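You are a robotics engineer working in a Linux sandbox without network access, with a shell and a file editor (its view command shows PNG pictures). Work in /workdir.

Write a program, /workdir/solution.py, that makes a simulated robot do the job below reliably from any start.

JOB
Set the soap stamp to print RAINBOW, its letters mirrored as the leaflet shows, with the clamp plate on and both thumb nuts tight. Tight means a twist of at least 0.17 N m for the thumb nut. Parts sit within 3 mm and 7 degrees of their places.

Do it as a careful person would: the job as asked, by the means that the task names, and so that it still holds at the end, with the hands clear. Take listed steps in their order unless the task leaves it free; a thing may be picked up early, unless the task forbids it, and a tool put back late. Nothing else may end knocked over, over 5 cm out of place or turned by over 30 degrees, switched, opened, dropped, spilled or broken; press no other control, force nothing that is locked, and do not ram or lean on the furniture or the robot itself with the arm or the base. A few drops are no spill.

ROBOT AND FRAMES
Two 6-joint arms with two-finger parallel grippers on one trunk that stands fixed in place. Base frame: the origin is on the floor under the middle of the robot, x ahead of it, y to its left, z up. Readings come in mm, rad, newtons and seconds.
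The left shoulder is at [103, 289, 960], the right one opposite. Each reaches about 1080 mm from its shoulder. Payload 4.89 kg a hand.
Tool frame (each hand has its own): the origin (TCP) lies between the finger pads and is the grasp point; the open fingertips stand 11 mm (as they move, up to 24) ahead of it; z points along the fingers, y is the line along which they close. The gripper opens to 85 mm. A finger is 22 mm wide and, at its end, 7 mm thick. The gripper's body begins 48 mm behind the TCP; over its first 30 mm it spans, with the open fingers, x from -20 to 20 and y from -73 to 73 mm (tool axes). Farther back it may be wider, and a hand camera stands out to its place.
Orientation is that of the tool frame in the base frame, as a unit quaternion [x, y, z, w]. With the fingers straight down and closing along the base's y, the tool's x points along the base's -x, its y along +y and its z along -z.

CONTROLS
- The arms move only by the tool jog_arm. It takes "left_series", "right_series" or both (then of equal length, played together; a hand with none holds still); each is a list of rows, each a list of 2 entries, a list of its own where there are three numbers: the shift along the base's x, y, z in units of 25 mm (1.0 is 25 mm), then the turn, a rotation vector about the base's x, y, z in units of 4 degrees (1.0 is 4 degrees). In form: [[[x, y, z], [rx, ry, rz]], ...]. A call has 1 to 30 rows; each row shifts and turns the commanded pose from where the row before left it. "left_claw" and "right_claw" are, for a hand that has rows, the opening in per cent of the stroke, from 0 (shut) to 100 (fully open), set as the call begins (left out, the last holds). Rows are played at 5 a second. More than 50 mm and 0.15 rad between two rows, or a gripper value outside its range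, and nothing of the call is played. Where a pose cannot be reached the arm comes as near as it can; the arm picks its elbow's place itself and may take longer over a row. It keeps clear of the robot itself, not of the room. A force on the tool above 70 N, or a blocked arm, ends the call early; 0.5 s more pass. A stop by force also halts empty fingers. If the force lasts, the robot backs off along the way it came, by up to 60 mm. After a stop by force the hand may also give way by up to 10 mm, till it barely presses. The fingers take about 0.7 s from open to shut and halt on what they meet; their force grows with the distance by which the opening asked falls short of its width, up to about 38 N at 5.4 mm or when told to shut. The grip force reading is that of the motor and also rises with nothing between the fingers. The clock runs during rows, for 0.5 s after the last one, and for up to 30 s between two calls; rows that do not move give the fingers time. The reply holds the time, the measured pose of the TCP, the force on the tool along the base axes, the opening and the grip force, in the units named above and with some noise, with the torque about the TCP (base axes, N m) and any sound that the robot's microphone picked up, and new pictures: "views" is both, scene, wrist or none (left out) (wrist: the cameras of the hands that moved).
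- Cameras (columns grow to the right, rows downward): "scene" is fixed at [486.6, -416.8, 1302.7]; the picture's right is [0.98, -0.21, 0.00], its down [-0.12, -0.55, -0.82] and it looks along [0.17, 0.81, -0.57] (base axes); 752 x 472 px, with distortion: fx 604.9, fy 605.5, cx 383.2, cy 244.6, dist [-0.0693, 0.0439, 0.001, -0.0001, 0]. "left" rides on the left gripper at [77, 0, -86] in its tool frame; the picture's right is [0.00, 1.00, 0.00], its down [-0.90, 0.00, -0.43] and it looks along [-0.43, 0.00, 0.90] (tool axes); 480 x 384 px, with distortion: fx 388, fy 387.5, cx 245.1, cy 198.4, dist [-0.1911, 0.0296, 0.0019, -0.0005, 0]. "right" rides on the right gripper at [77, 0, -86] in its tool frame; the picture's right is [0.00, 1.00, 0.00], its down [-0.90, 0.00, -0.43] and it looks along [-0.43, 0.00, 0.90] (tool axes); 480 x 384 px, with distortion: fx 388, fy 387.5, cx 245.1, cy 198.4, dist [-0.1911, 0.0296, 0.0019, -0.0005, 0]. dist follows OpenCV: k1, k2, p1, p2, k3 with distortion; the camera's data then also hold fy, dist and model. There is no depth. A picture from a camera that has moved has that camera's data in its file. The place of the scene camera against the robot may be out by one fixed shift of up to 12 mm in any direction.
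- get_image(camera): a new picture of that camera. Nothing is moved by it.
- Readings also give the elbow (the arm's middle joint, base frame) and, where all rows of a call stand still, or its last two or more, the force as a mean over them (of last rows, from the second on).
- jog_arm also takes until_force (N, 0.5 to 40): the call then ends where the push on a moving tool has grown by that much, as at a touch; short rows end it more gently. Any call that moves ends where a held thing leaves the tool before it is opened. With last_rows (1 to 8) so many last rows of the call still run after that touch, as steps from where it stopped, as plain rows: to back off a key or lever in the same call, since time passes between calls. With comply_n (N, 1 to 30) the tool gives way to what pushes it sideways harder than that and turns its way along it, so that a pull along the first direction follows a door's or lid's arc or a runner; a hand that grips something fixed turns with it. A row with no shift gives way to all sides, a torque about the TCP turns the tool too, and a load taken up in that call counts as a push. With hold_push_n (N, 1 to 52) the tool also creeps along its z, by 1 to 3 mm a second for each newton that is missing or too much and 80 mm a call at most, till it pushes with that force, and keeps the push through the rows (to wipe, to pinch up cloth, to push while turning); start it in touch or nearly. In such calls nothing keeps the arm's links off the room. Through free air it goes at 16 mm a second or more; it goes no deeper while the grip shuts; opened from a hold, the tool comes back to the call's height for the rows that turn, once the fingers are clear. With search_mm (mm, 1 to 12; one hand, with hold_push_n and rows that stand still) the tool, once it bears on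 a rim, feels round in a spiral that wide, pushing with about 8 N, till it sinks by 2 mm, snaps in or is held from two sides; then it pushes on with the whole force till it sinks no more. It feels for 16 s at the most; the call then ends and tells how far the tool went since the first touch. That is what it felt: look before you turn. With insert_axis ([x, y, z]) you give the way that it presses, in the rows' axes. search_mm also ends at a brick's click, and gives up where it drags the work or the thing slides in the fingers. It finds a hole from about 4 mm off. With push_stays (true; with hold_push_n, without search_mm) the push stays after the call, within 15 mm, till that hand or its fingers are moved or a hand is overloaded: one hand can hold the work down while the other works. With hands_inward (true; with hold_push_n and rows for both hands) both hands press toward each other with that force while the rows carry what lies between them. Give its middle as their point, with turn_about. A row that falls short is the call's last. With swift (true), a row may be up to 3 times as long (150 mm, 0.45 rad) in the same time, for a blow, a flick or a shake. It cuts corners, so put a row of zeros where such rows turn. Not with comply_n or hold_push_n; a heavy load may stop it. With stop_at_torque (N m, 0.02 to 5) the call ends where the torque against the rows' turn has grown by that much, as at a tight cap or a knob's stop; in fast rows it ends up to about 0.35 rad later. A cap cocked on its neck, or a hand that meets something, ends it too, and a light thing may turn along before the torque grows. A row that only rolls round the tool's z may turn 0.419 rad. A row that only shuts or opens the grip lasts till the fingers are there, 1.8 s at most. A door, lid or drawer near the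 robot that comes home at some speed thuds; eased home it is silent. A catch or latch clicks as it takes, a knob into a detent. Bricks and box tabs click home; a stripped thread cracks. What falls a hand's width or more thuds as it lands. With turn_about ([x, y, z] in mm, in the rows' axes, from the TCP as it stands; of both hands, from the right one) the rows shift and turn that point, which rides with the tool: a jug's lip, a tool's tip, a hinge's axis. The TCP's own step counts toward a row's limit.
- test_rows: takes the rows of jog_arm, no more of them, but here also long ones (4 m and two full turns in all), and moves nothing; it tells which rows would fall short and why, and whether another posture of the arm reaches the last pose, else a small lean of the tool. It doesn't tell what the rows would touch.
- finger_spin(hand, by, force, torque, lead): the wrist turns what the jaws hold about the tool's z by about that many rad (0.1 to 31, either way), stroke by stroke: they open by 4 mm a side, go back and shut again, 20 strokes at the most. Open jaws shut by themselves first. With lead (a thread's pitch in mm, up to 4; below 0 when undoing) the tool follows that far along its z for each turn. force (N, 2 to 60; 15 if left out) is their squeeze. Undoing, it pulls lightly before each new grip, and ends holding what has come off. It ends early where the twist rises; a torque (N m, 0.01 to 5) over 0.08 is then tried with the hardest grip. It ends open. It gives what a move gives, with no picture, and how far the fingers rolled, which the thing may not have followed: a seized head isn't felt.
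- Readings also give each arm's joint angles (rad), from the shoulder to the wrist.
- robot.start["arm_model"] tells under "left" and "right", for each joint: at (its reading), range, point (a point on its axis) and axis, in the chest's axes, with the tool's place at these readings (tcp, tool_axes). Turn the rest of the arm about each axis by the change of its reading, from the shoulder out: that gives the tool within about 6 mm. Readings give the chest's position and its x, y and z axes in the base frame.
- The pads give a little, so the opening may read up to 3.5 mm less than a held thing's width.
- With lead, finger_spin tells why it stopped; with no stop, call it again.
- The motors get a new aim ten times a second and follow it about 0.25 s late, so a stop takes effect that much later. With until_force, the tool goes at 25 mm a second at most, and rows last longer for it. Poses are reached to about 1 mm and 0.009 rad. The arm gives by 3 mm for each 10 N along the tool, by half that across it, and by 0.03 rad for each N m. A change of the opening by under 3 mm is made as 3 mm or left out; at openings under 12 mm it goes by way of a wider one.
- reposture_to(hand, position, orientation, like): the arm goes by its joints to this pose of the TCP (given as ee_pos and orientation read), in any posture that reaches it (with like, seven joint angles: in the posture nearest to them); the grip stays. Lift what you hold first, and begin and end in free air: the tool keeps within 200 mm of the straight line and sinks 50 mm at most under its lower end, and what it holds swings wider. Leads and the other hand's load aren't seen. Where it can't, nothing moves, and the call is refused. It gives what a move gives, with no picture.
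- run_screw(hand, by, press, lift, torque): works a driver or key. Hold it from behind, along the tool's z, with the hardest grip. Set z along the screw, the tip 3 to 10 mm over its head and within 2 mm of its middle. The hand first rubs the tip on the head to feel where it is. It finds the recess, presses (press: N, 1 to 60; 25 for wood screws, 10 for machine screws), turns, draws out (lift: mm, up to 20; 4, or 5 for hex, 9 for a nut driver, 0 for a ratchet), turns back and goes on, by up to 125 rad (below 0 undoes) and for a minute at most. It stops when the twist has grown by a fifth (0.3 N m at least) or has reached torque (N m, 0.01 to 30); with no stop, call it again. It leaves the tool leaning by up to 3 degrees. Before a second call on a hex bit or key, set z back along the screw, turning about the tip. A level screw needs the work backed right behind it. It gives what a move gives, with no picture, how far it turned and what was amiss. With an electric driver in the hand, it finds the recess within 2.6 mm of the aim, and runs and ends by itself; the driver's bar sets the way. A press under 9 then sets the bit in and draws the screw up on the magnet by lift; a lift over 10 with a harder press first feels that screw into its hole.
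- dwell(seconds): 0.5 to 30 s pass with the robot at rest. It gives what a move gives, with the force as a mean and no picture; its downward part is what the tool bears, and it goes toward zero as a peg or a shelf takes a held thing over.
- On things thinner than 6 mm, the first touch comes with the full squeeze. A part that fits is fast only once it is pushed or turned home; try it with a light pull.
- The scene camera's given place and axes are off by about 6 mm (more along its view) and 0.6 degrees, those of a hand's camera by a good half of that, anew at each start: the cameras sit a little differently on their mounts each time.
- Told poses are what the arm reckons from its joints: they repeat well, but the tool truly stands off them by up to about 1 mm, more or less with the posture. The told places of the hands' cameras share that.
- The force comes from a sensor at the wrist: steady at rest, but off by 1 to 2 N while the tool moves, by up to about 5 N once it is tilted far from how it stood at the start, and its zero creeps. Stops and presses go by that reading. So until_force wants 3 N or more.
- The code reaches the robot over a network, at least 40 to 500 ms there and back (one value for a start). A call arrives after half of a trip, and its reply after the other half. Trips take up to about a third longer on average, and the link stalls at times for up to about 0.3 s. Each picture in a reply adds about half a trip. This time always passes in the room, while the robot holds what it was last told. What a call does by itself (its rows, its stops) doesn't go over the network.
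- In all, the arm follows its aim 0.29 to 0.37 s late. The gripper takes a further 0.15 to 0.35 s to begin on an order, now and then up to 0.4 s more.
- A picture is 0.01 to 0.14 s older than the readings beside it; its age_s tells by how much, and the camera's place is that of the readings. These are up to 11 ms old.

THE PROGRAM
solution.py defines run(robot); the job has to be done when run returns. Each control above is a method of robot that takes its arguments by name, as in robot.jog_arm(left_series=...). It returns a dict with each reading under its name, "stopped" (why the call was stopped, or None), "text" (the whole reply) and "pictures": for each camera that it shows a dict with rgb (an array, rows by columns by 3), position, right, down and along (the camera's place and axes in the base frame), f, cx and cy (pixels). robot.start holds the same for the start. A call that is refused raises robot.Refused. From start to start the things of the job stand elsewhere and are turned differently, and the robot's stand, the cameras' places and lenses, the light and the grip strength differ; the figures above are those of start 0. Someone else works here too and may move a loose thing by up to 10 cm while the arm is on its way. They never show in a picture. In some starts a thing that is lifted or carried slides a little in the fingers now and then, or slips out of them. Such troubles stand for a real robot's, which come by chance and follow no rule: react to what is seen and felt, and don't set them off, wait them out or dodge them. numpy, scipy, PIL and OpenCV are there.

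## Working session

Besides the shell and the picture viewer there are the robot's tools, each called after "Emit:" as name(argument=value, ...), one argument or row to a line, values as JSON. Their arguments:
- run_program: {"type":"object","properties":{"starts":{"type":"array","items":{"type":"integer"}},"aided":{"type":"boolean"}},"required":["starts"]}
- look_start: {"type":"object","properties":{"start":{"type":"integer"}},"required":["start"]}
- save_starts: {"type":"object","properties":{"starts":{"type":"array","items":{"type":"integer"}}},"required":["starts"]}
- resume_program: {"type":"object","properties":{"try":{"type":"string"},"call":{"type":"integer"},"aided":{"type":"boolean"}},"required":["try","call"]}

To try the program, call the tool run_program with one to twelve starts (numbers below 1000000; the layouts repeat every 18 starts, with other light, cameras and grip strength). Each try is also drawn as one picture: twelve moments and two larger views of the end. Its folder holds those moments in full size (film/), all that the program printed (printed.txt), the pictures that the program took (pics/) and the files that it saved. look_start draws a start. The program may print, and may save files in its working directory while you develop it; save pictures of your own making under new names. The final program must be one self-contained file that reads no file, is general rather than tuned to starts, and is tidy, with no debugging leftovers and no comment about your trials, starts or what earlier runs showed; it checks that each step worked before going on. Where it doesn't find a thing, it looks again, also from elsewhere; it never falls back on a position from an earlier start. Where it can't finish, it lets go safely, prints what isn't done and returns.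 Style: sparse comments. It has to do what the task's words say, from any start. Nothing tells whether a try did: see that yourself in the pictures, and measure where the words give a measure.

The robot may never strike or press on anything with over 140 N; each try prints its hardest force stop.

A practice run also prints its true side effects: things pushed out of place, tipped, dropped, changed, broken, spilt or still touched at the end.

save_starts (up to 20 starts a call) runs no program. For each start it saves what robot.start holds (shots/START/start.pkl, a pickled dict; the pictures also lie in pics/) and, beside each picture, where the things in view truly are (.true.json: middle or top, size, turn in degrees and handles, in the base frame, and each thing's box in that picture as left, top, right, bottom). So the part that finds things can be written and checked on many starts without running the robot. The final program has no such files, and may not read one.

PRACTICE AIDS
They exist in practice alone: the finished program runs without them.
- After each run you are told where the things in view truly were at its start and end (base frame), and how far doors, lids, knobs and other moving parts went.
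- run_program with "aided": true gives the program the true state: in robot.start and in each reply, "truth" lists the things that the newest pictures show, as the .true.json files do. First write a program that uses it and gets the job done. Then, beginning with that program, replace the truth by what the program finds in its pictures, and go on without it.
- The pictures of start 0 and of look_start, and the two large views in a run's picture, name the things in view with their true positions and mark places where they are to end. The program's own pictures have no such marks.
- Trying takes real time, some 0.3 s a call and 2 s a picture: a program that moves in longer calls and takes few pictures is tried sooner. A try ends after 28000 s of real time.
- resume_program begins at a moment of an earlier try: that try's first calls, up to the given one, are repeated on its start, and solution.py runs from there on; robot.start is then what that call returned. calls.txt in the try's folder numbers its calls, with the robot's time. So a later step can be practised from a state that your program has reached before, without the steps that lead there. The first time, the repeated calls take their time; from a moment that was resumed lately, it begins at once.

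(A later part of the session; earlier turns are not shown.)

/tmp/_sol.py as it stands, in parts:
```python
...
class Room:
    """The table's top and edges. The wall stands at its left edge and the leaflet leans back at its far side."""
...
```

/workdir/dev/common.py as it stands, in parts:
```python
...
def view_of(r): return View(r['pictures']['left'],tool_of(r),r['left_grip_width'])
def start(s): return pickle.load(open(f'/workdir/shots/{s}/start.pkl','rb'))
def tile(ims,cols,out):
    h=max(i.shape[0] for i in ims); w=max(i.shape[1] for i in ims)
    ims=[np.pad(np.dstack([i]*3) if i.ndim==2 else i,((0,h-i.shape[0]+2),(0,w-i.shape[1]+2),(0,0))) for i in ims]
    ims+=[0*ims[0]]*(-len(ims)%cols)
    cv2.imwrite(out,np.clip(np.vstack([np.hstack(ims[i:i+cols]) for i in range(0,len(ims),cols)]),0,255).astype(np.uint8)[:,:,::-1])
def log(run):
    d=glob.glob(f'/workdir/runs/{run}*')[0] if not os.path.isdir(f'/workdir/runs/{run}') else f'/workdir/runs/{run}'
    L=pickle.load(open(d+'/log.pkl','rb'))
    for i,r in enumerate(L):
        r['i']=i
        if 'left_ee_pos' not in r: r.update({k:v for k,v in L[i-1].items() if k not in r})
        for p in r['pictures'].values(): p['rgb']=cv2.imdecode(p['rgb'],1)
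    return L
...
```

```bash
cd /workdir && cat dev/common.py dev/ed.py dev/show.py dev/stats.py | head -120; cat runs/018_start73/printed.txt | head -30
```

```text
import sys, glob, pickle, json, os, time
sys.path.insert(0,'/workdir/dev')
_src=''.join(open(f).read() for f in sorted(glob.glob('/workdir/src/*.py')))
open('/tmp/_sol.py','w').write(_src)
sys.path.insert(0,'/tmp')
from _sol import *
import _sol
np.set_printoptions(precision=2, suppress=True, linewidth=200)
def tool_of(r):
    T=shift(*r['left_ee_pos']); T[:3,:3]=Rotation.from_quat(r['left_orientation']).as_matrix(); return T
def view_of(r): return View(r['pictures']['left'],tool_of(r),r['left_grip_width'])
def start(s): return pickle.load(open(f'/workdir/shots/{s}/start.pkl','rb'))
def tile(ims,cols,out):
    h=max(i.shape[0] for i in ims); w=max(i.shape[1] for i in ims)
    ims=[np.pad(np.dstack([i]*3) if i.ndim==2 else i,((0,h-i.shape[0]+2),(0,w-i.shape[1]+2),(0,0))) for i in ims]
    ims+=[0*ims[0]]*(-len(ims)%cols)
    cv2.imwrite(out,np.clip(np.vstack([np.hstack(ims[i:i+cols]) for i in range(0,len(ims),cols)]),0,255).astype(np.uint8)[:,:,::-1])
def log(run):
    d=glob.glob(f'/workdir/runs/{run}*')[0] if not os.path.isdir(f'/workdir/runs/{run}') else f'/workdir/runs/{run}'
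    L=pickle.load(open(d+'/log.pkl','rb'))
    for i,r in enumerate(L):
        r['i']=i
        if 'left_ee_pos' not in r: r.update({k:v for k,v in L[i-1].items() if k not in r})
        for p in r['pictures'].values(): p['rgb']=cv2.imdecode(p['rgb'],1)
    return L
def pics(L): return [r for r in L if r['pictures']]
DATA=['010_start17']+[f'011_start{s}' for s in range(18,30)]
def bright(rgb): return np.clip(rgb*(105/np.median(rgb)),0,255)
def overlay(v,things,centre=None,size=80,zoom=4,others=()):
    im=bright(v.rgb).astype(np.float32)
    if centre is None: o=np.zeros(2); im=cv2.resize(im,None,fx=zoom,fy=zoom,interpolation=cv2.INTER_CUBIC)
    else:
        c=np.round(v.project(np.array(centre,float))); o=c-size//2
        im=cv2.resize(cv2.getRectSubPix(im,(size+1,size+1),(float(c[0]),float(c[1]))),None,fx=zoom,fy=zoom,interpolation=cv2.INTER_CUBIC)
    for t in things:
        P,g,off=match_edges(v,t,list(others) or things,2)
        for uv,f in zip((v.project(P)-o+.5)*zoom-.5,off):
            cv2.circle(im,tuple(int(round(x)) for x in uv),1,(0,255,0) if abs(f)<.8 else (255,0,0),-1)
    return im
_r=open('/workdir/dev/rec.py').read()
exec('def _unpack'+_r.split('def _unpack')[1].split('def checkpoint')[0])
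def job_at(run,i):
    S=pickle.load(open(f'/workdir/runs/{run}/states.pkl','rb')); return _unpack(S[max(k for k in S if k<=i)],None)
unpack=_unpack
_sol.dbg=lambda *a: print(*a)
SOL=_sol
def sub(p,a,b,n=1):
    p='/workdir/src/'+p; s=open(p).read(); assert s.count(a)>=1,(p,a); open(p,'w').write(s.replace(a,b) if n==0 else s.replace(a,b,n))
def between(p,a,b,new):
    p='/workdir/src/'+p; s=open(p).read(); i=s.index(a); j=s.index(b,i) if b else len(s); open(p,'w').write(s[:i]+new+s[j:])
from common import *
run=sys.argv[1]; a=int(sys.argv[2]); b=int(sys.argv[3]) if len(sys.argv)>3 else 10**6
L=log(run)
for r in L[a:b]:
    n,kw=r["call"]
    if "left_ee_pos" not in r: print(r["i"],n); continue
    T=tool_of(r)
    rows=kw.get('left_series'); s=''
    if rows: s=f"n={len(rows)} d={(np.array(rows)[:,0].sum(0)*25).round(1)} r={(np.array(rows)[:,1].sum(0)*4).round(1)}"
    o={k:(round(v,1) if isinstance(v,float) else v) for k,v in kw.items() if k not in('left_series','right_series','views')}
    print(r['i'],round(r['time_s'],1),n[:6],s,o,'|',place(T).round(1),round(yaw(T@DOWN),1),'w',r['left_grip_width'],'F',r.get('left_mean force',r['left_contact_force']),'pic' if r['pictures'] else '',(r.get('stopped') or '')[:70], r.get('sound') or '')
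import sys,re,glob,numpy as np,collections
np.set_printoptions(precision=2,suppress=True,linewidth=200)
D=collections.defaultdict(list)
for f in sorted(f for a in sys.argv[1:] for f in glob.glob(f'/workdir/runs/{a}*/dbg.txt')):
    run=f.split('/')[-2]; name=''
    for l in open(f):
        w=l.split(); num=lambda s:[float(x) for x in re.findall(r'-?\d+\.?\d*',s)]
        if len(w)<2: continue
        kind=lambda n:'block' if len(n)==1 else n
        if w[1]=='take': name=w[2]
        if w[1] in('grip','refit','shows'): D[w[1],kind(w[2])].append(num(l.split(w[2],1)[1] if len(w[2])>1 else l.split(' '+w[2]+' ',1)[1]))
        if w[1]=='first': D['first',kind(name)].append(num(l.split('first')[1]))
        if w[1]=='sink':
            D['sink',kind(name)].append(num(l.split('sink')[1]))
            if '(0, 0)' not in l: print(run,name,l.strip()[:120])
        if w[1]=='grip':
            v=D['grip',kind(w[2])][-1]
            if abs(v[-2])>2 or abs(v[-1])>3 or v[0]<.45: print(run,l.strip()[:120])
        if w[1] in('TROUBLE','move'): print(run,l.strip()[:150])
for k,v in sorted(D.items()):
    A=np.array([x for x in v if len(x)==len(v[0])]); print(k,len(A),'med',np.median(A,0),'\n     lo',np.percentile(A,2,0),'hi',np.percentile(A,98,0))
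a move was stopped: stopped in row 5 (left hand): the held thing left the tool; the commanded pose is now the measured one; trying again
dropped; trying again
dropped; trying again
dropped; trying again
the nut cannot be reached; trying again
a move was stopped: stopped in row 5 (left hand): the held thing left the tool; the commanded pose is now the measured one; trying again
```

```bash
cd /workdir && cat > dev/q1.py <<'E'
from common import *
L=log('017_start40')
for r in L:
    if r['call'][0]=='finger_spin':
        print(r['i'], {k:v for k,v in r.items() if k in('left_torque','left_contact_force','fingers rolled','stopped','sound','left_grip_width','time_s')})
print([r for r in L if r['call'][0]=='finger_spin'][2]['text'])
E
python3 dev/q1.py; grep CHECK runs/017_start40/dbg.txt; ls runs/017_start40
```

```text
176 {'stopped': None, 'time_s': 421.1, 'left_contact_force': [0.0, 0.8, 0.4], 'left_torque': [-0.1, -0.03, 0.01], 'left_grip_width': 36.5, 'fingers rolled': 18.5}
177 {'stopped': None, 'time_s': 482.1, 'left_contact_force': [0.6, 0.7, 0.8], 'left_torque': [-0.09, 0.08, 0.01], 'left_grip_width': 35.2, 'fingers rolled': 15.708}
178 {'stopped': 'the twist at the wrist rose to the torque asked for', 'time_s': 517.1, 'left_contact_force': [-0.1, 0.9, 0.2], 'left_torque': [-0.11, -0.01, 0.03], 'left_grip_width': 35.2, 'fingers rolled': 4.259}
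209 {'stopped': None, 'time_s': 638.0, 'left_contact_force': [0.3, 0.7, 0.0], 'left_torque': [-0.07, 0.04, 0.02], 'left_grip_width': 37.8, 'fingers rolled': 18.675}
210 {'stopped': None, 'time_s': 700.1, 'left_contact_force': [-0.2, 1.0, 0.7], 'left_torque': [-0.11, -0.03, 0.06], 'left_grip_width': 37.8, 'fingers rolled': 15.708}
211 {'stopped': 'the twist at the wrist rose to the torque asked for', 'time_s': 735.9, 'left_contact_force': [-0.3, 0.1, 0.3], 'left_torque': [0.02, -0.05, 0.04], 'left_grip_width': 37.1, 'fingers rolled': 3.805}
time_s: 517.1
left_ee_pos: [708.8, 231.3, 796.2]
left_orientation: [-0.056, 0.998, 0.003, -0.007]
left_contact_force: [-0.1, 0.9, 0.2]
left_mean force: [-0.15, 1.15, 0.36]
left_torque: [-0.11, -0.01, 0.03]
left_grip_width: 35.2
left_gripper_force: 0.0
left_joint angles: [0.086, 0.675, 0.0, 1.593, 2.253, 1.574, 0.197]
left_elbow: [324.0, 390.9, 1292.1]
right_ee_pos: [379.5, -379.9, 1080.4]
right_orientation: [0.0, 1.0, 0.0, 0.0]
right_contact_force: [-1.1, -0.3, 0.3]
right_mean force: [-1.17, -0.06, 0.27]
right_torque: [0.06, -0.18, 0.02]
right_grip_width: 85.1
right_gripper_force: 0.1
right_joint angles: [-0.305, -0.487, 0.0, 2.091, 1.604, 1.571, -0.305]
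right_elbow: [-126.9, -354.2, 1336.0]
chest position: [-0.0, -0.1, 960.0]
chest axes: [[1.0, 0.0, 0.0], [0.0, 1.0, 0.0], [0.0, 0.0, 1.0]]
fingers rolled: 4.259
strokes: 4
stopped: the twist at the wrist rose to the torque asked for
[7] CHECKPOINT 0 t 18.8
[38] CHECKPOINT 1 t 78.9
[55] CHECKPOINT 2 t 114.1
[74] CHECKPOINT 3 t 155.2
[93] CHECKPOINT 4 t 190.9
[110] CHECKPOINT 5 t 225.7
[137] CHECKPOINT 6 t 280.2
[151] CHECKPOINT 7 t 307.8
[163] CHECKPOINT 8 t 333.7
[179] CHECKPOINT 9 t 518.7
calls.txt
dbg.txt
film
film.png
log.pkl
pics
printed.txt
solution.py
states.pkl
```

```bash
cd /workdir && cat > /tmp/exp1.py <<'E'
import numpy as np
from scipy.spatial.transform import Rotation
S=[[0,0,0],[0,0,0]]
def run(robot):
    def rep(r,tag):
        R=Rotation.from_quat(r['left_orientation']).as_matrix()
        print(tag, round(np.degrees(np.arctan2(R[1,0],R[0,0])),2), r['left_torque'], r['left_grip_width'], r['left_contact_force'], r.get('stopped'), r.get('sound') or '')
    r=robot.jog_arm(left_series=[S]*3); rep(r,'open')
    r=robot.jog_arm(left_series=[S]*6,left_claw=0); rep(r,'shut')
    for k in range(22):
        r=robot.jog_arm(left_series=[[[0,0,0],[0,0,0.375]],S,S]); rep(r,'undo')
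    for k in range(34):
        r=robot.jog_arm(left_series=[[[0,0,0],[0,0,-0.375]],S,S]); rep(r,'do')
    r=robot.jog_arm(left_series=[S]*3,left_claw=50); rep(r,'open')
E
cp /tmp/exp1.py solution.py; sed -n 176,182p runs/017_start40/calls.txt | cut -c1-150
```

```text
176 421.1 s finger_spin
177 482.1 s finger_spin
178 517.1 s finger_spin
179 518.7 s jog_arm
180 522.8 s jog_arm
181 526.6 s jog_arm
182 528.2 s jog_arm
```

Emit:
resume_program(
  try="017_start40",
  call=178,
)

```text
start 40: the program ran to its end; ended at 601 s after 59 calls; force stops 0; side effects: st w is still touched; picture: runs/019_start40/film.png
truly, at the start (base frame, mm): stamp holder middle [722.0, 144.0, 758.0], turned -81.0 degrees; w letter block middle [829.0, 284.0, 758.0], turned 144.0 degrees; o letter block middle [621.0, 289.0, 758.0], turned 174.0 degrees; b letter block middle [709.0, -3.0, 758.0], turned 32.0 degrees; n letter block middle [854.0, 207.0, 758.0], turned 159.0 degrees; i letter block middle [742.0, 362.0, 758.0], turned -171.0 degrees; a letter block middle [837.0, 381.0, 758.0], turned 15.0 degrees; r letter block middle [661.0, 299.0, 758.0], turned -110.0 degrees; clamp plate middle [831.0, 55.0, 758.0], turned -95.0 degrees; thumb nut middle [633.0, 225.0, 747.0], turned -76.0 degrees; thumb nut middle [629.0, 431.0, 747.0], turned -48.0 degrees; lid middle [867.0, -150.0, 845.0], turned -20.0 degrees; purple dye bottle middle [867.0, -150.0, 805.0], turned -20.0 degrees; lid middle [918.0, -112.0, 845.0], turned -40.0 degrees; p letter block middle [643.0, 346.0, 758.0], turned -87.0 degrees; red dye bottle middle [918.0, -112.0, 805.0], turned -40.0 degrees
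truly, at the end (base frame, mm): stamp holder middle [722.0, 144.0, 758.0], turned -81.0 degrees; w letter block middle [716.0, 186.0, 770.0], turned -79.0 degrees; o letter block middle [719.0, 167.0, 770.0], turned 100.0 degrees; b letter block middle [721.0, 152.0, 770.0], turned -80.0 degrees; n letter block middle [723.0, 138.0, 770.0], turned 100.0 degrees; i letter block middle [725.0, 126.0, 770.0], turned -80.0 degrees; a letter block middle [727.0, 113.0, 770.0], turned -80.0 degrees; r letter block middle [730.0, 97.0, 770.0], turned -80.0 degrees; clamp plate middle [722.0, 145.0, 764.0], turned -81.0 degrees; thumb nut middle [708.0, 231.0, 775.0], turned -24.0 degrees; thumb nut middle [629.0, 431.0, 747.0], turned -48.0 degrees; p letter block middle [643.0, 346.0, 758.0], turned -87.0 degrees; plate rest middle [831.0, 55.0, 747.0], turned -95.0 degrees; leaflet middle [1049.0, 288.0, 873.0], turned -106.0 degrees; red dye bottle middle [918.0, -112.0, 805.0], turned -40.0 degrees; lid middle [918.0, -112.0, 845.0], turned -40.0 degrees
0 [0.4, 0.1, 0.2] None 
undo -149.73 [-0.1, -0.08, -0.02] 23.0 [-0.2, 0.7, 0.2] None 
undo -148.31 [-0.1, 0.02, 0.01] 23.0 [0.1, 1.1, 0.8] None 
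undo -146.75 [-0.07, -0.02, 0.0] 23.0 [-0.2, 0.4, 0.9] None 
undo -145.3 [0.0, -0.03, -0.01] 23.0 [0.4, 0.6, 0.6] None 
undo -143.75 [-0.17, -0.05, 0.0] 23.0 [-0.4, 1.2, 0.4] None 
undo -142.08 [-0.06, 0.04, 0.0] 23.0 [0.0, 1.0, 0.6] None 
undo -140.59 [-0.12, 0.04, -0.02] 23.0 [0.4, 1.0, 0.3] None 
do -142.08 [-0.19, -0.21, 0.05] 23.0 [-0.7, 1.2, 0.1] None 
do -143.74 [-0.12, -0.1, 0.04] 23.0 [-0.5, 1.1, 0.4] None 
do -145.09 [-0.08, -0.11, 0.06] 23.0 [-0.5, 0.4, 0.5] None 
do -146.53 [-0.04, -0.07, 0.05] 23.0 [-0.3, 0.4, 0.7] None 
do -147.95 [0.0, -0.09, 0.08] 23.0 [-0.8, 0.1, 0.9] None 
do -149.51 [0.01, -0.1, 0.08] 23.0 [-0.4, -0.1, 0.5] None 
do -151.04 [0.0, -0.12, 0.07] 23.0 [-0.1, 0.0, 0.3] None 
do -152.45 [-0.07, -0.03, 0.1] 23.0 [-0.2, 0.3, 0.6] None 
do -153.87 [-0.06, -0.05, 0.1] 23.0 [0.0, 0.8, 0.2] None 
do -155.18 [-0.14, 0.01, 0.11] 23.0 [0.2, 0.4, 0.5] None 
do -156.68 [0.0, -0.09, 0.18] 23.0 [-0.2, 0.7, 0.2] None 
do -158.21 [-0.06, -0.09, 0.13] 23.0 [-0.6, 0.5, 0.8] None 
do -159.85 [-0.14, -0.1, 0.2] 23.0 [-0.6, 1.5, 0.9] None 
do -161.11 [0.04, -0.03, 0.11] 23.0 [1.3, 0.2, 0.7] None 
do -162.62 [-0.2, -0.19, 0.2] 23.0 [-0.9, 0.0, 0.7] None 
do -164.01 [-0.27, -0.16, 0.16] 23.0 [-1.9, 0.6, 1.2] None 
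do -165.64 [0.04, -0.09, 0.14] 23.0 [0.7, -0.3, -0.1] None 
do -167.14 [-0.34, -0.05, 0.26] 23.0 [-1.0, 1.2, 1.0] None 
do -168.52 [-0.37, -0.06, 0.23] 23.0 [-1.2, 1.3, 1.2] None 
do -170.24 [-0.3, -0.16, 0.28] 23.0 [-1.5, 0.5, 0.4] None 
do -171.39 [0.12, -0.11, 0.2] 23.0 [0.5, 0.7, -0.2] None 
do -173.0 [0.06, -0.11, 0.25] 23.0 [0.1, -0.6, 0.2] None 
do -174.73 [-0.09, -0.11, 0.33] 23.0 [-0.2, -0.5, -0.1] None 
do -175.76 [-0.21, 0.02, 0.37] 23.0 [-0.7, 0.8, 1.0] None 
do -177.25 [0.17, -0.11, 0.29] 23.7 [-0.2, -1.2, 0.2] None 
do -178.74 [0.01, -0.03, 0.37] 23.7 [0.0, 1.6, 0.2] None 
do 179.54 [0.17, -0.16, 0.34] 23.7 [0.4, 0.3, 0.8] None 
do 178.17 [-0.01, 0.0, 0.43] 23.7 [0.5, 1.3, 0.1] None 
do 176.68 [0.16, -0.11, 0.35] 23.7 [0.1, -0.9, 0.2] None 
do 175.3 [0.08, -0.1, 0.39] 23.7 [-0.5, -0.9, 0.5] None 
do 173.81 [0.11, -0.16, 0.32] 24.0 [-0.5, 0.0, 0.3] None 
do 172.21 [-0.25, 0.03, 0.42] 24.0 [-0.3, 0.9, 0.7] None 
do 170.71 [0.1, -0.07, 0.36] 24.0 [0.5, 1.0, 0.7] None 
do 169.09 [-0.21, 0.03, 0.38] 24.3 [-0.6, 0.2, 0.6] None 
open 168.64 [0.01, -0.05, 0.01] 42.9 [-0.2, 0.9, -0.2] None
```

```bash
cd /workdir && head -20 runs/019_start40/printed.txt
```

```text
open -173.57 [-0.15, -0.01, 0.02] 35.2 [0.0, 1.1, 0.3] None 
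shut -173.69 [-0.06, -0.12, -0.08] 23.0 [0.4, 0.2, 0.3] None 
undo -172.55 [-0.04, 0.15, -0.23] 23.0 [0.3, 1.7, 0.7] None 
undo -170.82 [-0.1, -0.09, -0.25] 23.0 [0.4, 0.7, 0.1] None 
undo -169.56 [0.04, -0.14, -0.22] 23.0 [0.5, -0.3, 0.4] None 
undo -167.94 [-0.13, -0.16, -0.18] 23.0 [-0.9, 0.4, 0.8] None 
undo -166.56 [0.02, -0.12, -0.22] 23.0 [0.7, -0.3, 0.1] None 
undo -164.94 [-0.02, 0.11, -0.18] 23.0 [-0.3, 1.2, 0.7] None 
undo -163.56 [0.13, 0.08, -0.15] 23.0 [2.1, 0.1, 0.2] None 
undo -162.05 [-0.07, 0.04, -0.12] 23.0 [0.0, 0.8, 0.1] None 
undo -160.41 [-0.13, -0.18, -0.09] 23.0 [-0.9, 0.3, 0.9] None 
undo -159.02 [-0.24, -0.14, -0.04] 23.0 [-1.1, 1.1, 0.3] None 
undo -157.04 [-0.02, 0.0, -0.11] 23.0 [0.7, -0.2, 0.2] None 
undo -155.63 [0.01, -0.07, -0.07] 23.0 [-0.5, 0.7, 0.7] None 
undo -154.23 [-0.11, -0.03, -0.03] 23.0 [-0.1, 0.8, 0.8] None 
undo -152.7 [-0.15, -0.12, -0.01] 23.0 [-0.9, 0.9, 0.5] None 
undo -151.18 [-0.02, -0.12, -0.03] 23.0 [0.4, 0.1, 0.2] None 
undo -149.73 [-0.1, -0.08, -0.02] 23.0 [-0.2, 0.7, 0.2] None 
undo -148.31 [-0.1, 0.02, 0.01] 23.0 [0.1, 1.1, 0.8] None 
undo -146.75 [-0.07, -0.02, 0.0] 23.0 [-0.2, 0.4, 0.9] None 
```

```bash
cd /workdir && grep -h "spin the\|spin [^N]" runs/01[4-8]*/dbg.txt | sed 's/the twist at the wrist rose to the torque asked for/T/' | awk '{print $3,$4}' | sort -k2 -n | awk '{printf "%s:%s ",$1,$2}'; echo; for f in runs/01[4-8]*/dbg.txt; do n=$(grep -c "spin None" $f); echo -n "$(basename $(dirname $f)):$n "; done
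```

```text
T:37.58 T:37.58 T:37.73 T:37.75 T:37.79 T:37.84 T:37.86 T:37.89 T:37.89 T:37.91 T:37.91 T:37.91 T:37.94 T:37.94 T:38.0 T:38.1 T:38.19 T:38.24 T:38.24 T:38.24 T:38.24 T:38.26 T:38.26 T:38.27 T:38.31 T:38.36 T:38.4 T:38.4 T:38.4 T:38.41 T:38.41 T:38.43 T:38.47 T:38.59 T:38.59 T:38.61 T:38.61 T:38.76 
014_start56:0 014_start57:0 014_start63:0 014_start64:0 014_start65:0 014_start68:2 014_start70:0 014_start71:0 015_start57:4 015_start63:4 015_start64:2 015_start65:4 015_start71:4 016_start40:0 016_start72:4 016_start73:4 016_start74:4 016_start76:0 016_start80:4 016_start82:4 016_start84:4 016_start85:4 016_start86:4 016_start87:0 016_start88:0 017_start40:4 017_start76:8 017_start87:4 017_start88:4 018_start72:2 018_start73:4 018_start74:4 018_start80:0 
```

```bash
cd /workdir && cat > /tmp/exp2.py <<'E'
import numpy as np
from scipy.spatial.transform import Rotation
S=[[0,0,0],[0,0,0]]
def run(robot):
    def rep(r,tag):
        R=Rotation.from_quat(r['left_orientation']).as_matrix()
        print(tag, r['time_s'], round(np.degrees(np.arctan2(R[1,0],R[0,0])),2), r['left_ee_pos'], r['left_torque'], r['left_grip_width'], r['left_contact_force'], r.get('fingers rolled'), r.get('stopped'), r.get('sound') or '')
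    r=robot.jog_arm(left_series=[S]*6,left_claw=0); rep(r,'shut')
    r=robot.jog_arm(left_series=[[[0,0,0],[0,0,-0.25]]]*12+[S]*2, stop_at_torque=0.22); rep(r,'stop_at')
    for k in range(4):
        r=robot.jog_arm(left_series=[S]); rep(r,'still')
    r=robot.jog_arm(left_series=[S]*3,left_claw=42); rep(r,'open')
    for k in range(4):
        r=robot.finger_spin(hand='left',by=-25,force=15,torque=0.6,lead=-1.0); rep(r,'undo')
        if r['left_grip_width']<28: break
    r=robot.jog_arm(left_series=[[[0,0,0.2],[0,0,0]]]*6+[S]*2,views='wrist'); rep(r,'up')
E
cp /tmp/exp2.py solution.py
```

```text
(no output)
```

Emit:
resume_program(
  try="017_start40",
  call=178,
)

```text
start 40: the program ran to its end; ended at 739 s after 11 calls; force stops 0; side effects: none; picture: runs/020_start40/film.png
truly, at the start (base frame, mm): stamp holder middle [722.0, 144.0, 758.0], turned -81.0 degrees; w letter block middle [829.0, 284.0, 758.0], turned 144.0 degrees; o letter block middle [621.0, 289.0, 758.0], turned 174.0 degrees; b letter block middle [709.0, -3.0, 758.0], turned 32.0 degrees; n letter block middle [854.0, 207.0, 758.0], turned 159.0 degrees; i letter block middle [742.0, 362.0, 758.0], turned -171.0 degrees; a letter block middle [837.0, 381.0, 758.0], turned 15.0 degrees; r letter block middle [661.0, 299.0, 758.0], turned -110.0 degrees; clamp plate middle [831.0, 55.0, 758.0], turned -95.0 degrees; thumb nut middle [633.0, 225.0, 747.0], turned -76.0 degrees; thumb nut middle [629.0, 431.0, 747.0], turned -48.0 degrees; lid middle [867.0, -150.0, 845.0], turned -20.0 degrees; purple dye bottle middle [867.0, -150.0, 805.0], turned -20.0 degrees; lid middle [918.0, -112.0, 845.0], turned -40.0 degrees; p letter block middle [643.0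, 346.0, 758.0], turned -87.0 degrees; red dye bottle middle [918.0, -112.0, 805.0], turned -40.0 degrees
truly, at the end (base frame, mm): stamp holder middle [722.0, 144.0, 758.0], turned -81.0 degrees; w letter block middle [715.0, 188.0, 770.0], turned -81.0 degrees; o letter block middle [718.0, 169.0, 770.0], turned 99.0 degrees; b letter block middle [720.0, 154.0, 770.0], turned -81.0 degrees; n letter block middle [722.0, 139.0, 770.0], turned 99.0 degrees; i letter block middle [725.0, 127.0, 770.0], turned -81.0 degrees; a letter block middle [727.0, 115.0, 770.0], turned -81.0 degrees; r letter block middle [729.0, 99.0, 770.0], turned -81.0 degrees; clamp plate middle [722.0, 144.0, 764.0], turned -81.0 degrees; thumb nut middle [705.0, 233.0, 782.0], turned 177.0 degrees; thumb nut middle [629.0, 431.0, 747.0], turned -48.0 degrees; e letter block middle [636.0, 158.0, 758.0], turned -88.0 degrees; p letter block middle [643.0, 346.0, 758.0], turned -87.0 degrees; plate rest middle [831.0, 55.0, 747.0], turned -95.0 degrees; leaflet middle [1049.0, 288.0, 873.0], turned -106.0 degrees; lid middle [918.0, -112.0, 845.0], turned -40.0 degrees
shut 519.7 -173.69 [708.8, 231.2, 796.0] [-0.1, 0.04, 0.01] 23.0 [-0.2, 1.9, 0.8] None None 
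stop_at 521.0 -174.84 [708.8, 231.2, 796.0] [-0.09, -0.04, -0.19] 23.0 [0.7, 0.9, 0.2] None stopped in row 3 (left hand): the torque grew by the amount asked; the commanded pose is now the measured one 
still 522.0 -174.61 [708.8, 231.2, 796.0] [-0.26, 0.02, -0.01] 23.0 [-1.0, 1.8, 1.6] None None 
still 522.9 -174.5 [708.8, 231.2, 796.0] [-0.13, -0.1, -0.07] 23.0 [0.1, 0.3, 0.4] None None 
still 523.9 -174.5 [708.8, 231.2, 796.0] [0.01, -0.02, 0.0] 23.0 [0.1, 1.6, 0.1] None None 
still 524.9 -174.5 [708.8, 231.2, 796.0] [-0.25, -0.15, 0.0] 23.0 [-0.8, 0.3, 0.1] None None 
open 526.7 -174.38 [708.8, 231.2, 796.0] [-0.15, -0.06, 0.01] 36.5 [-0.4, 1.2, 0.5] None None 
undo 593.1 -34.44 [708.9, 231.3, 798.7] [-0.05, -0.1, 0.03] 35.2 [-0.4, 0.4, 0.7] -15.01 None 
undo 668.5 -34.08 [708.6, 231.3, 800.6] [-0.13, -0.08, 0.03] 35.2 [-0.5, 1.2, 0.5] -15.708 None 
undo 737.1 -120.26 [707.9, 231.4, 807.9] [-0.1, 0.01, 0.03] 23.0 [0.2, 0.9, -0.2] -11.065 it has come off its thread and is still held 
up 739.1 -120.26 [707.5, 231.5, 838.1] [-0.07, -0.06, 0.04] 0.0 [-0.4, 0.7, -0.1] None stopped in row 8 (left hand): the held thing left the tool; the commanded pose is now the measured one
```

```bash
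cd /workdir && ls shots | tr '\n' ' '; cat > dev/q2.py <<'E'
from common import *
ims=[]
for s in range(18):
    try: r=start(s)
    except Exception as e: print(s,'none'); continue
    v=view_of(r); R=Room(v)
    print(s,r['left_ee_pos'],r['right_ee_pos'],{k:round(float(x),1) for k,x in R.__dict__.items()})
    ims.append(cv2.resize(v.rgb,None,fx=.5,fy=.5,interpolation=cv2.INTER_AREA))
tile(ims,6,'/workdir/view/first.png')
E
python3 dev/q2.py
```

```text
0 1 10 11 12 13 14 15 16 17 2 3 4 5 6 7 8 9 0 [449.0, 407.4, 1037.0] [559.1, -39.1, 1082.6] {'top': 740.0, 'tone': -0.1, 'right': 108.0, 'left': 594.0, 'front': 483.0, 'slant': -0.0, 'back': 863.0}
1 [496.0, 326.9, 1067.2] [551.1, -100.4, 983.6] {'top': 740.0, 'tone': 0.0, 'right': -33.0, 'left': 543.0, 'front': 582.0, 'slant': -0.0, 'back': 950.0}
2 [479.4, 434.0, 980.8] [560.8, -19.7, 1064.4] {'top': 740.0, 'tone': -0.0, 'right': 168.0, 'left': 600.0, 'front': 579.0, 'slant': -0.0, 'back': 822.0}
3 [636.7, 360.0, 992.3] [536.3, -163.3, 1085.9] {'top': 740.0, 'tone': -0.1, 'right': 84.0, 'left': 543.0, 'front': 585.0, 'slant': 0.1, 'back': 937.0}
4 [418.4, 373.4, 1084.1] [558.5, -45.8, 1086.9] {'top': 740.0, 'tone': -0.1, 'right': -24.0, 'left': 552.0, 'front': 579.0, 'slant': -0.0, 'back': 891.0}
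5 [482.1, 454.5, 1021.7] [597.4, -66.1, 989.6] {'top': 740.0, 'tone': -0.1, 'right': 117.0, 'left': 648.0, 'front': 627.0, 'slant': 0.0, 'back': 871.0}
6 [404.3, 504.9, 1054.4] [558.7, 49.4, 1021.8] {'top': 740.0, 'tone': 0.0, 'right': 135.0, 'left': 648.0, 'front': 483.0, 'slant': -0.0, 'back': 841.0}
7 [485.7, 550.0, 986.4] [471.1, 56.2, 1010.2] {'top': 740.0, 'tone': -0.1, 'right': 255.0, 'left': 651.0, 'front': 579.0, 'slant': -0.0, 'back': 837.0}
8 [431.7, 357.6, 1078.3] [553.5, -88.2, 1005.0] {'top': 740.0, 'tone': -0.1, 'right': -36.0, 'left': 543.0, 'front': 579.0, 'slant': -0.0, 'back': 900.0}
9 [556.9, 366.5, 1088.2] [559.0, -40.2, 1014.8] {'top': 740.0, 'tone': 0.0, 'right': 36.0, 'left': 546.0, 'front': 675.0, 'slant': -0.0, 'back': 1035.0}
10 [447.6, 466.6, 1013.2] [554.5, -81.2, 1090.5] {'top': 740.0, 'tone': -0.1, 'right': 171.0, 'left': 597.0, 'front': 585.0, 'slant': -0.0, 'back': 832.0}
11 [434.6, 353.6, 1089.9] [560.2, -15.1, 1075.3] {'top': 740.0, 'tone': -0.0, 'right': -33.0, 'left': 546.0, 'front': 480.0, 'slant': 0.2, 'back': 855.0}
12 [405.5, 387.2, 1033.7] [560.7, -11.4, 989.6] {'top': 740.0, 'tone': 0.0, 'right': 195.0, 'left': 552.0, 'front': 582.0, 'slant': -0.0, 'back': 815.0}
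13 [460.7, 426.2, 1006.8] [594.9, -90.0, 1017.9] {'top': 740.0, 'tone': -0.0, 'right': 231.0, 'left': 597.0, 'front': 627.0, 'slant': 0.0, 'back': 834.0}
14 [526.6, 361.7, 1060.4] [548.6, -115.0, 1046.8] {'top': 740.0, 'tone': -0.1, 'right': 42.0, 'left': 555.0, 'front': 483.0, 'slant': 0.0, 'back': 883.0}
15 [451.7, 331.8, 1027.9] [557.8, -54.4, 1026.7] {'top': 740.0, 'tone': -0.1, 'right': -15.0, 'left': 540.0, 'front': 480.0, 'slant': -0.0, 'back': 857.0}
16 [436.2, 352.2, 1079.3] [610.6, -21.8, 985.5] {'top': 740.0, 'tone': -0.1, 'right': -24.0, 'left': 549.0, 'front': 477.0, 'slant': 0.0, 'back': 847.0}
17 [442.6, 535.4, 1039.4] [467.3, 81.6, 993.4] {'top': 740.0, 'tone': -0.1, 'right': 246.0, 'left': 699.0, 'front': 435.0, 'slant': -0.0, 'back': 803.0}
```

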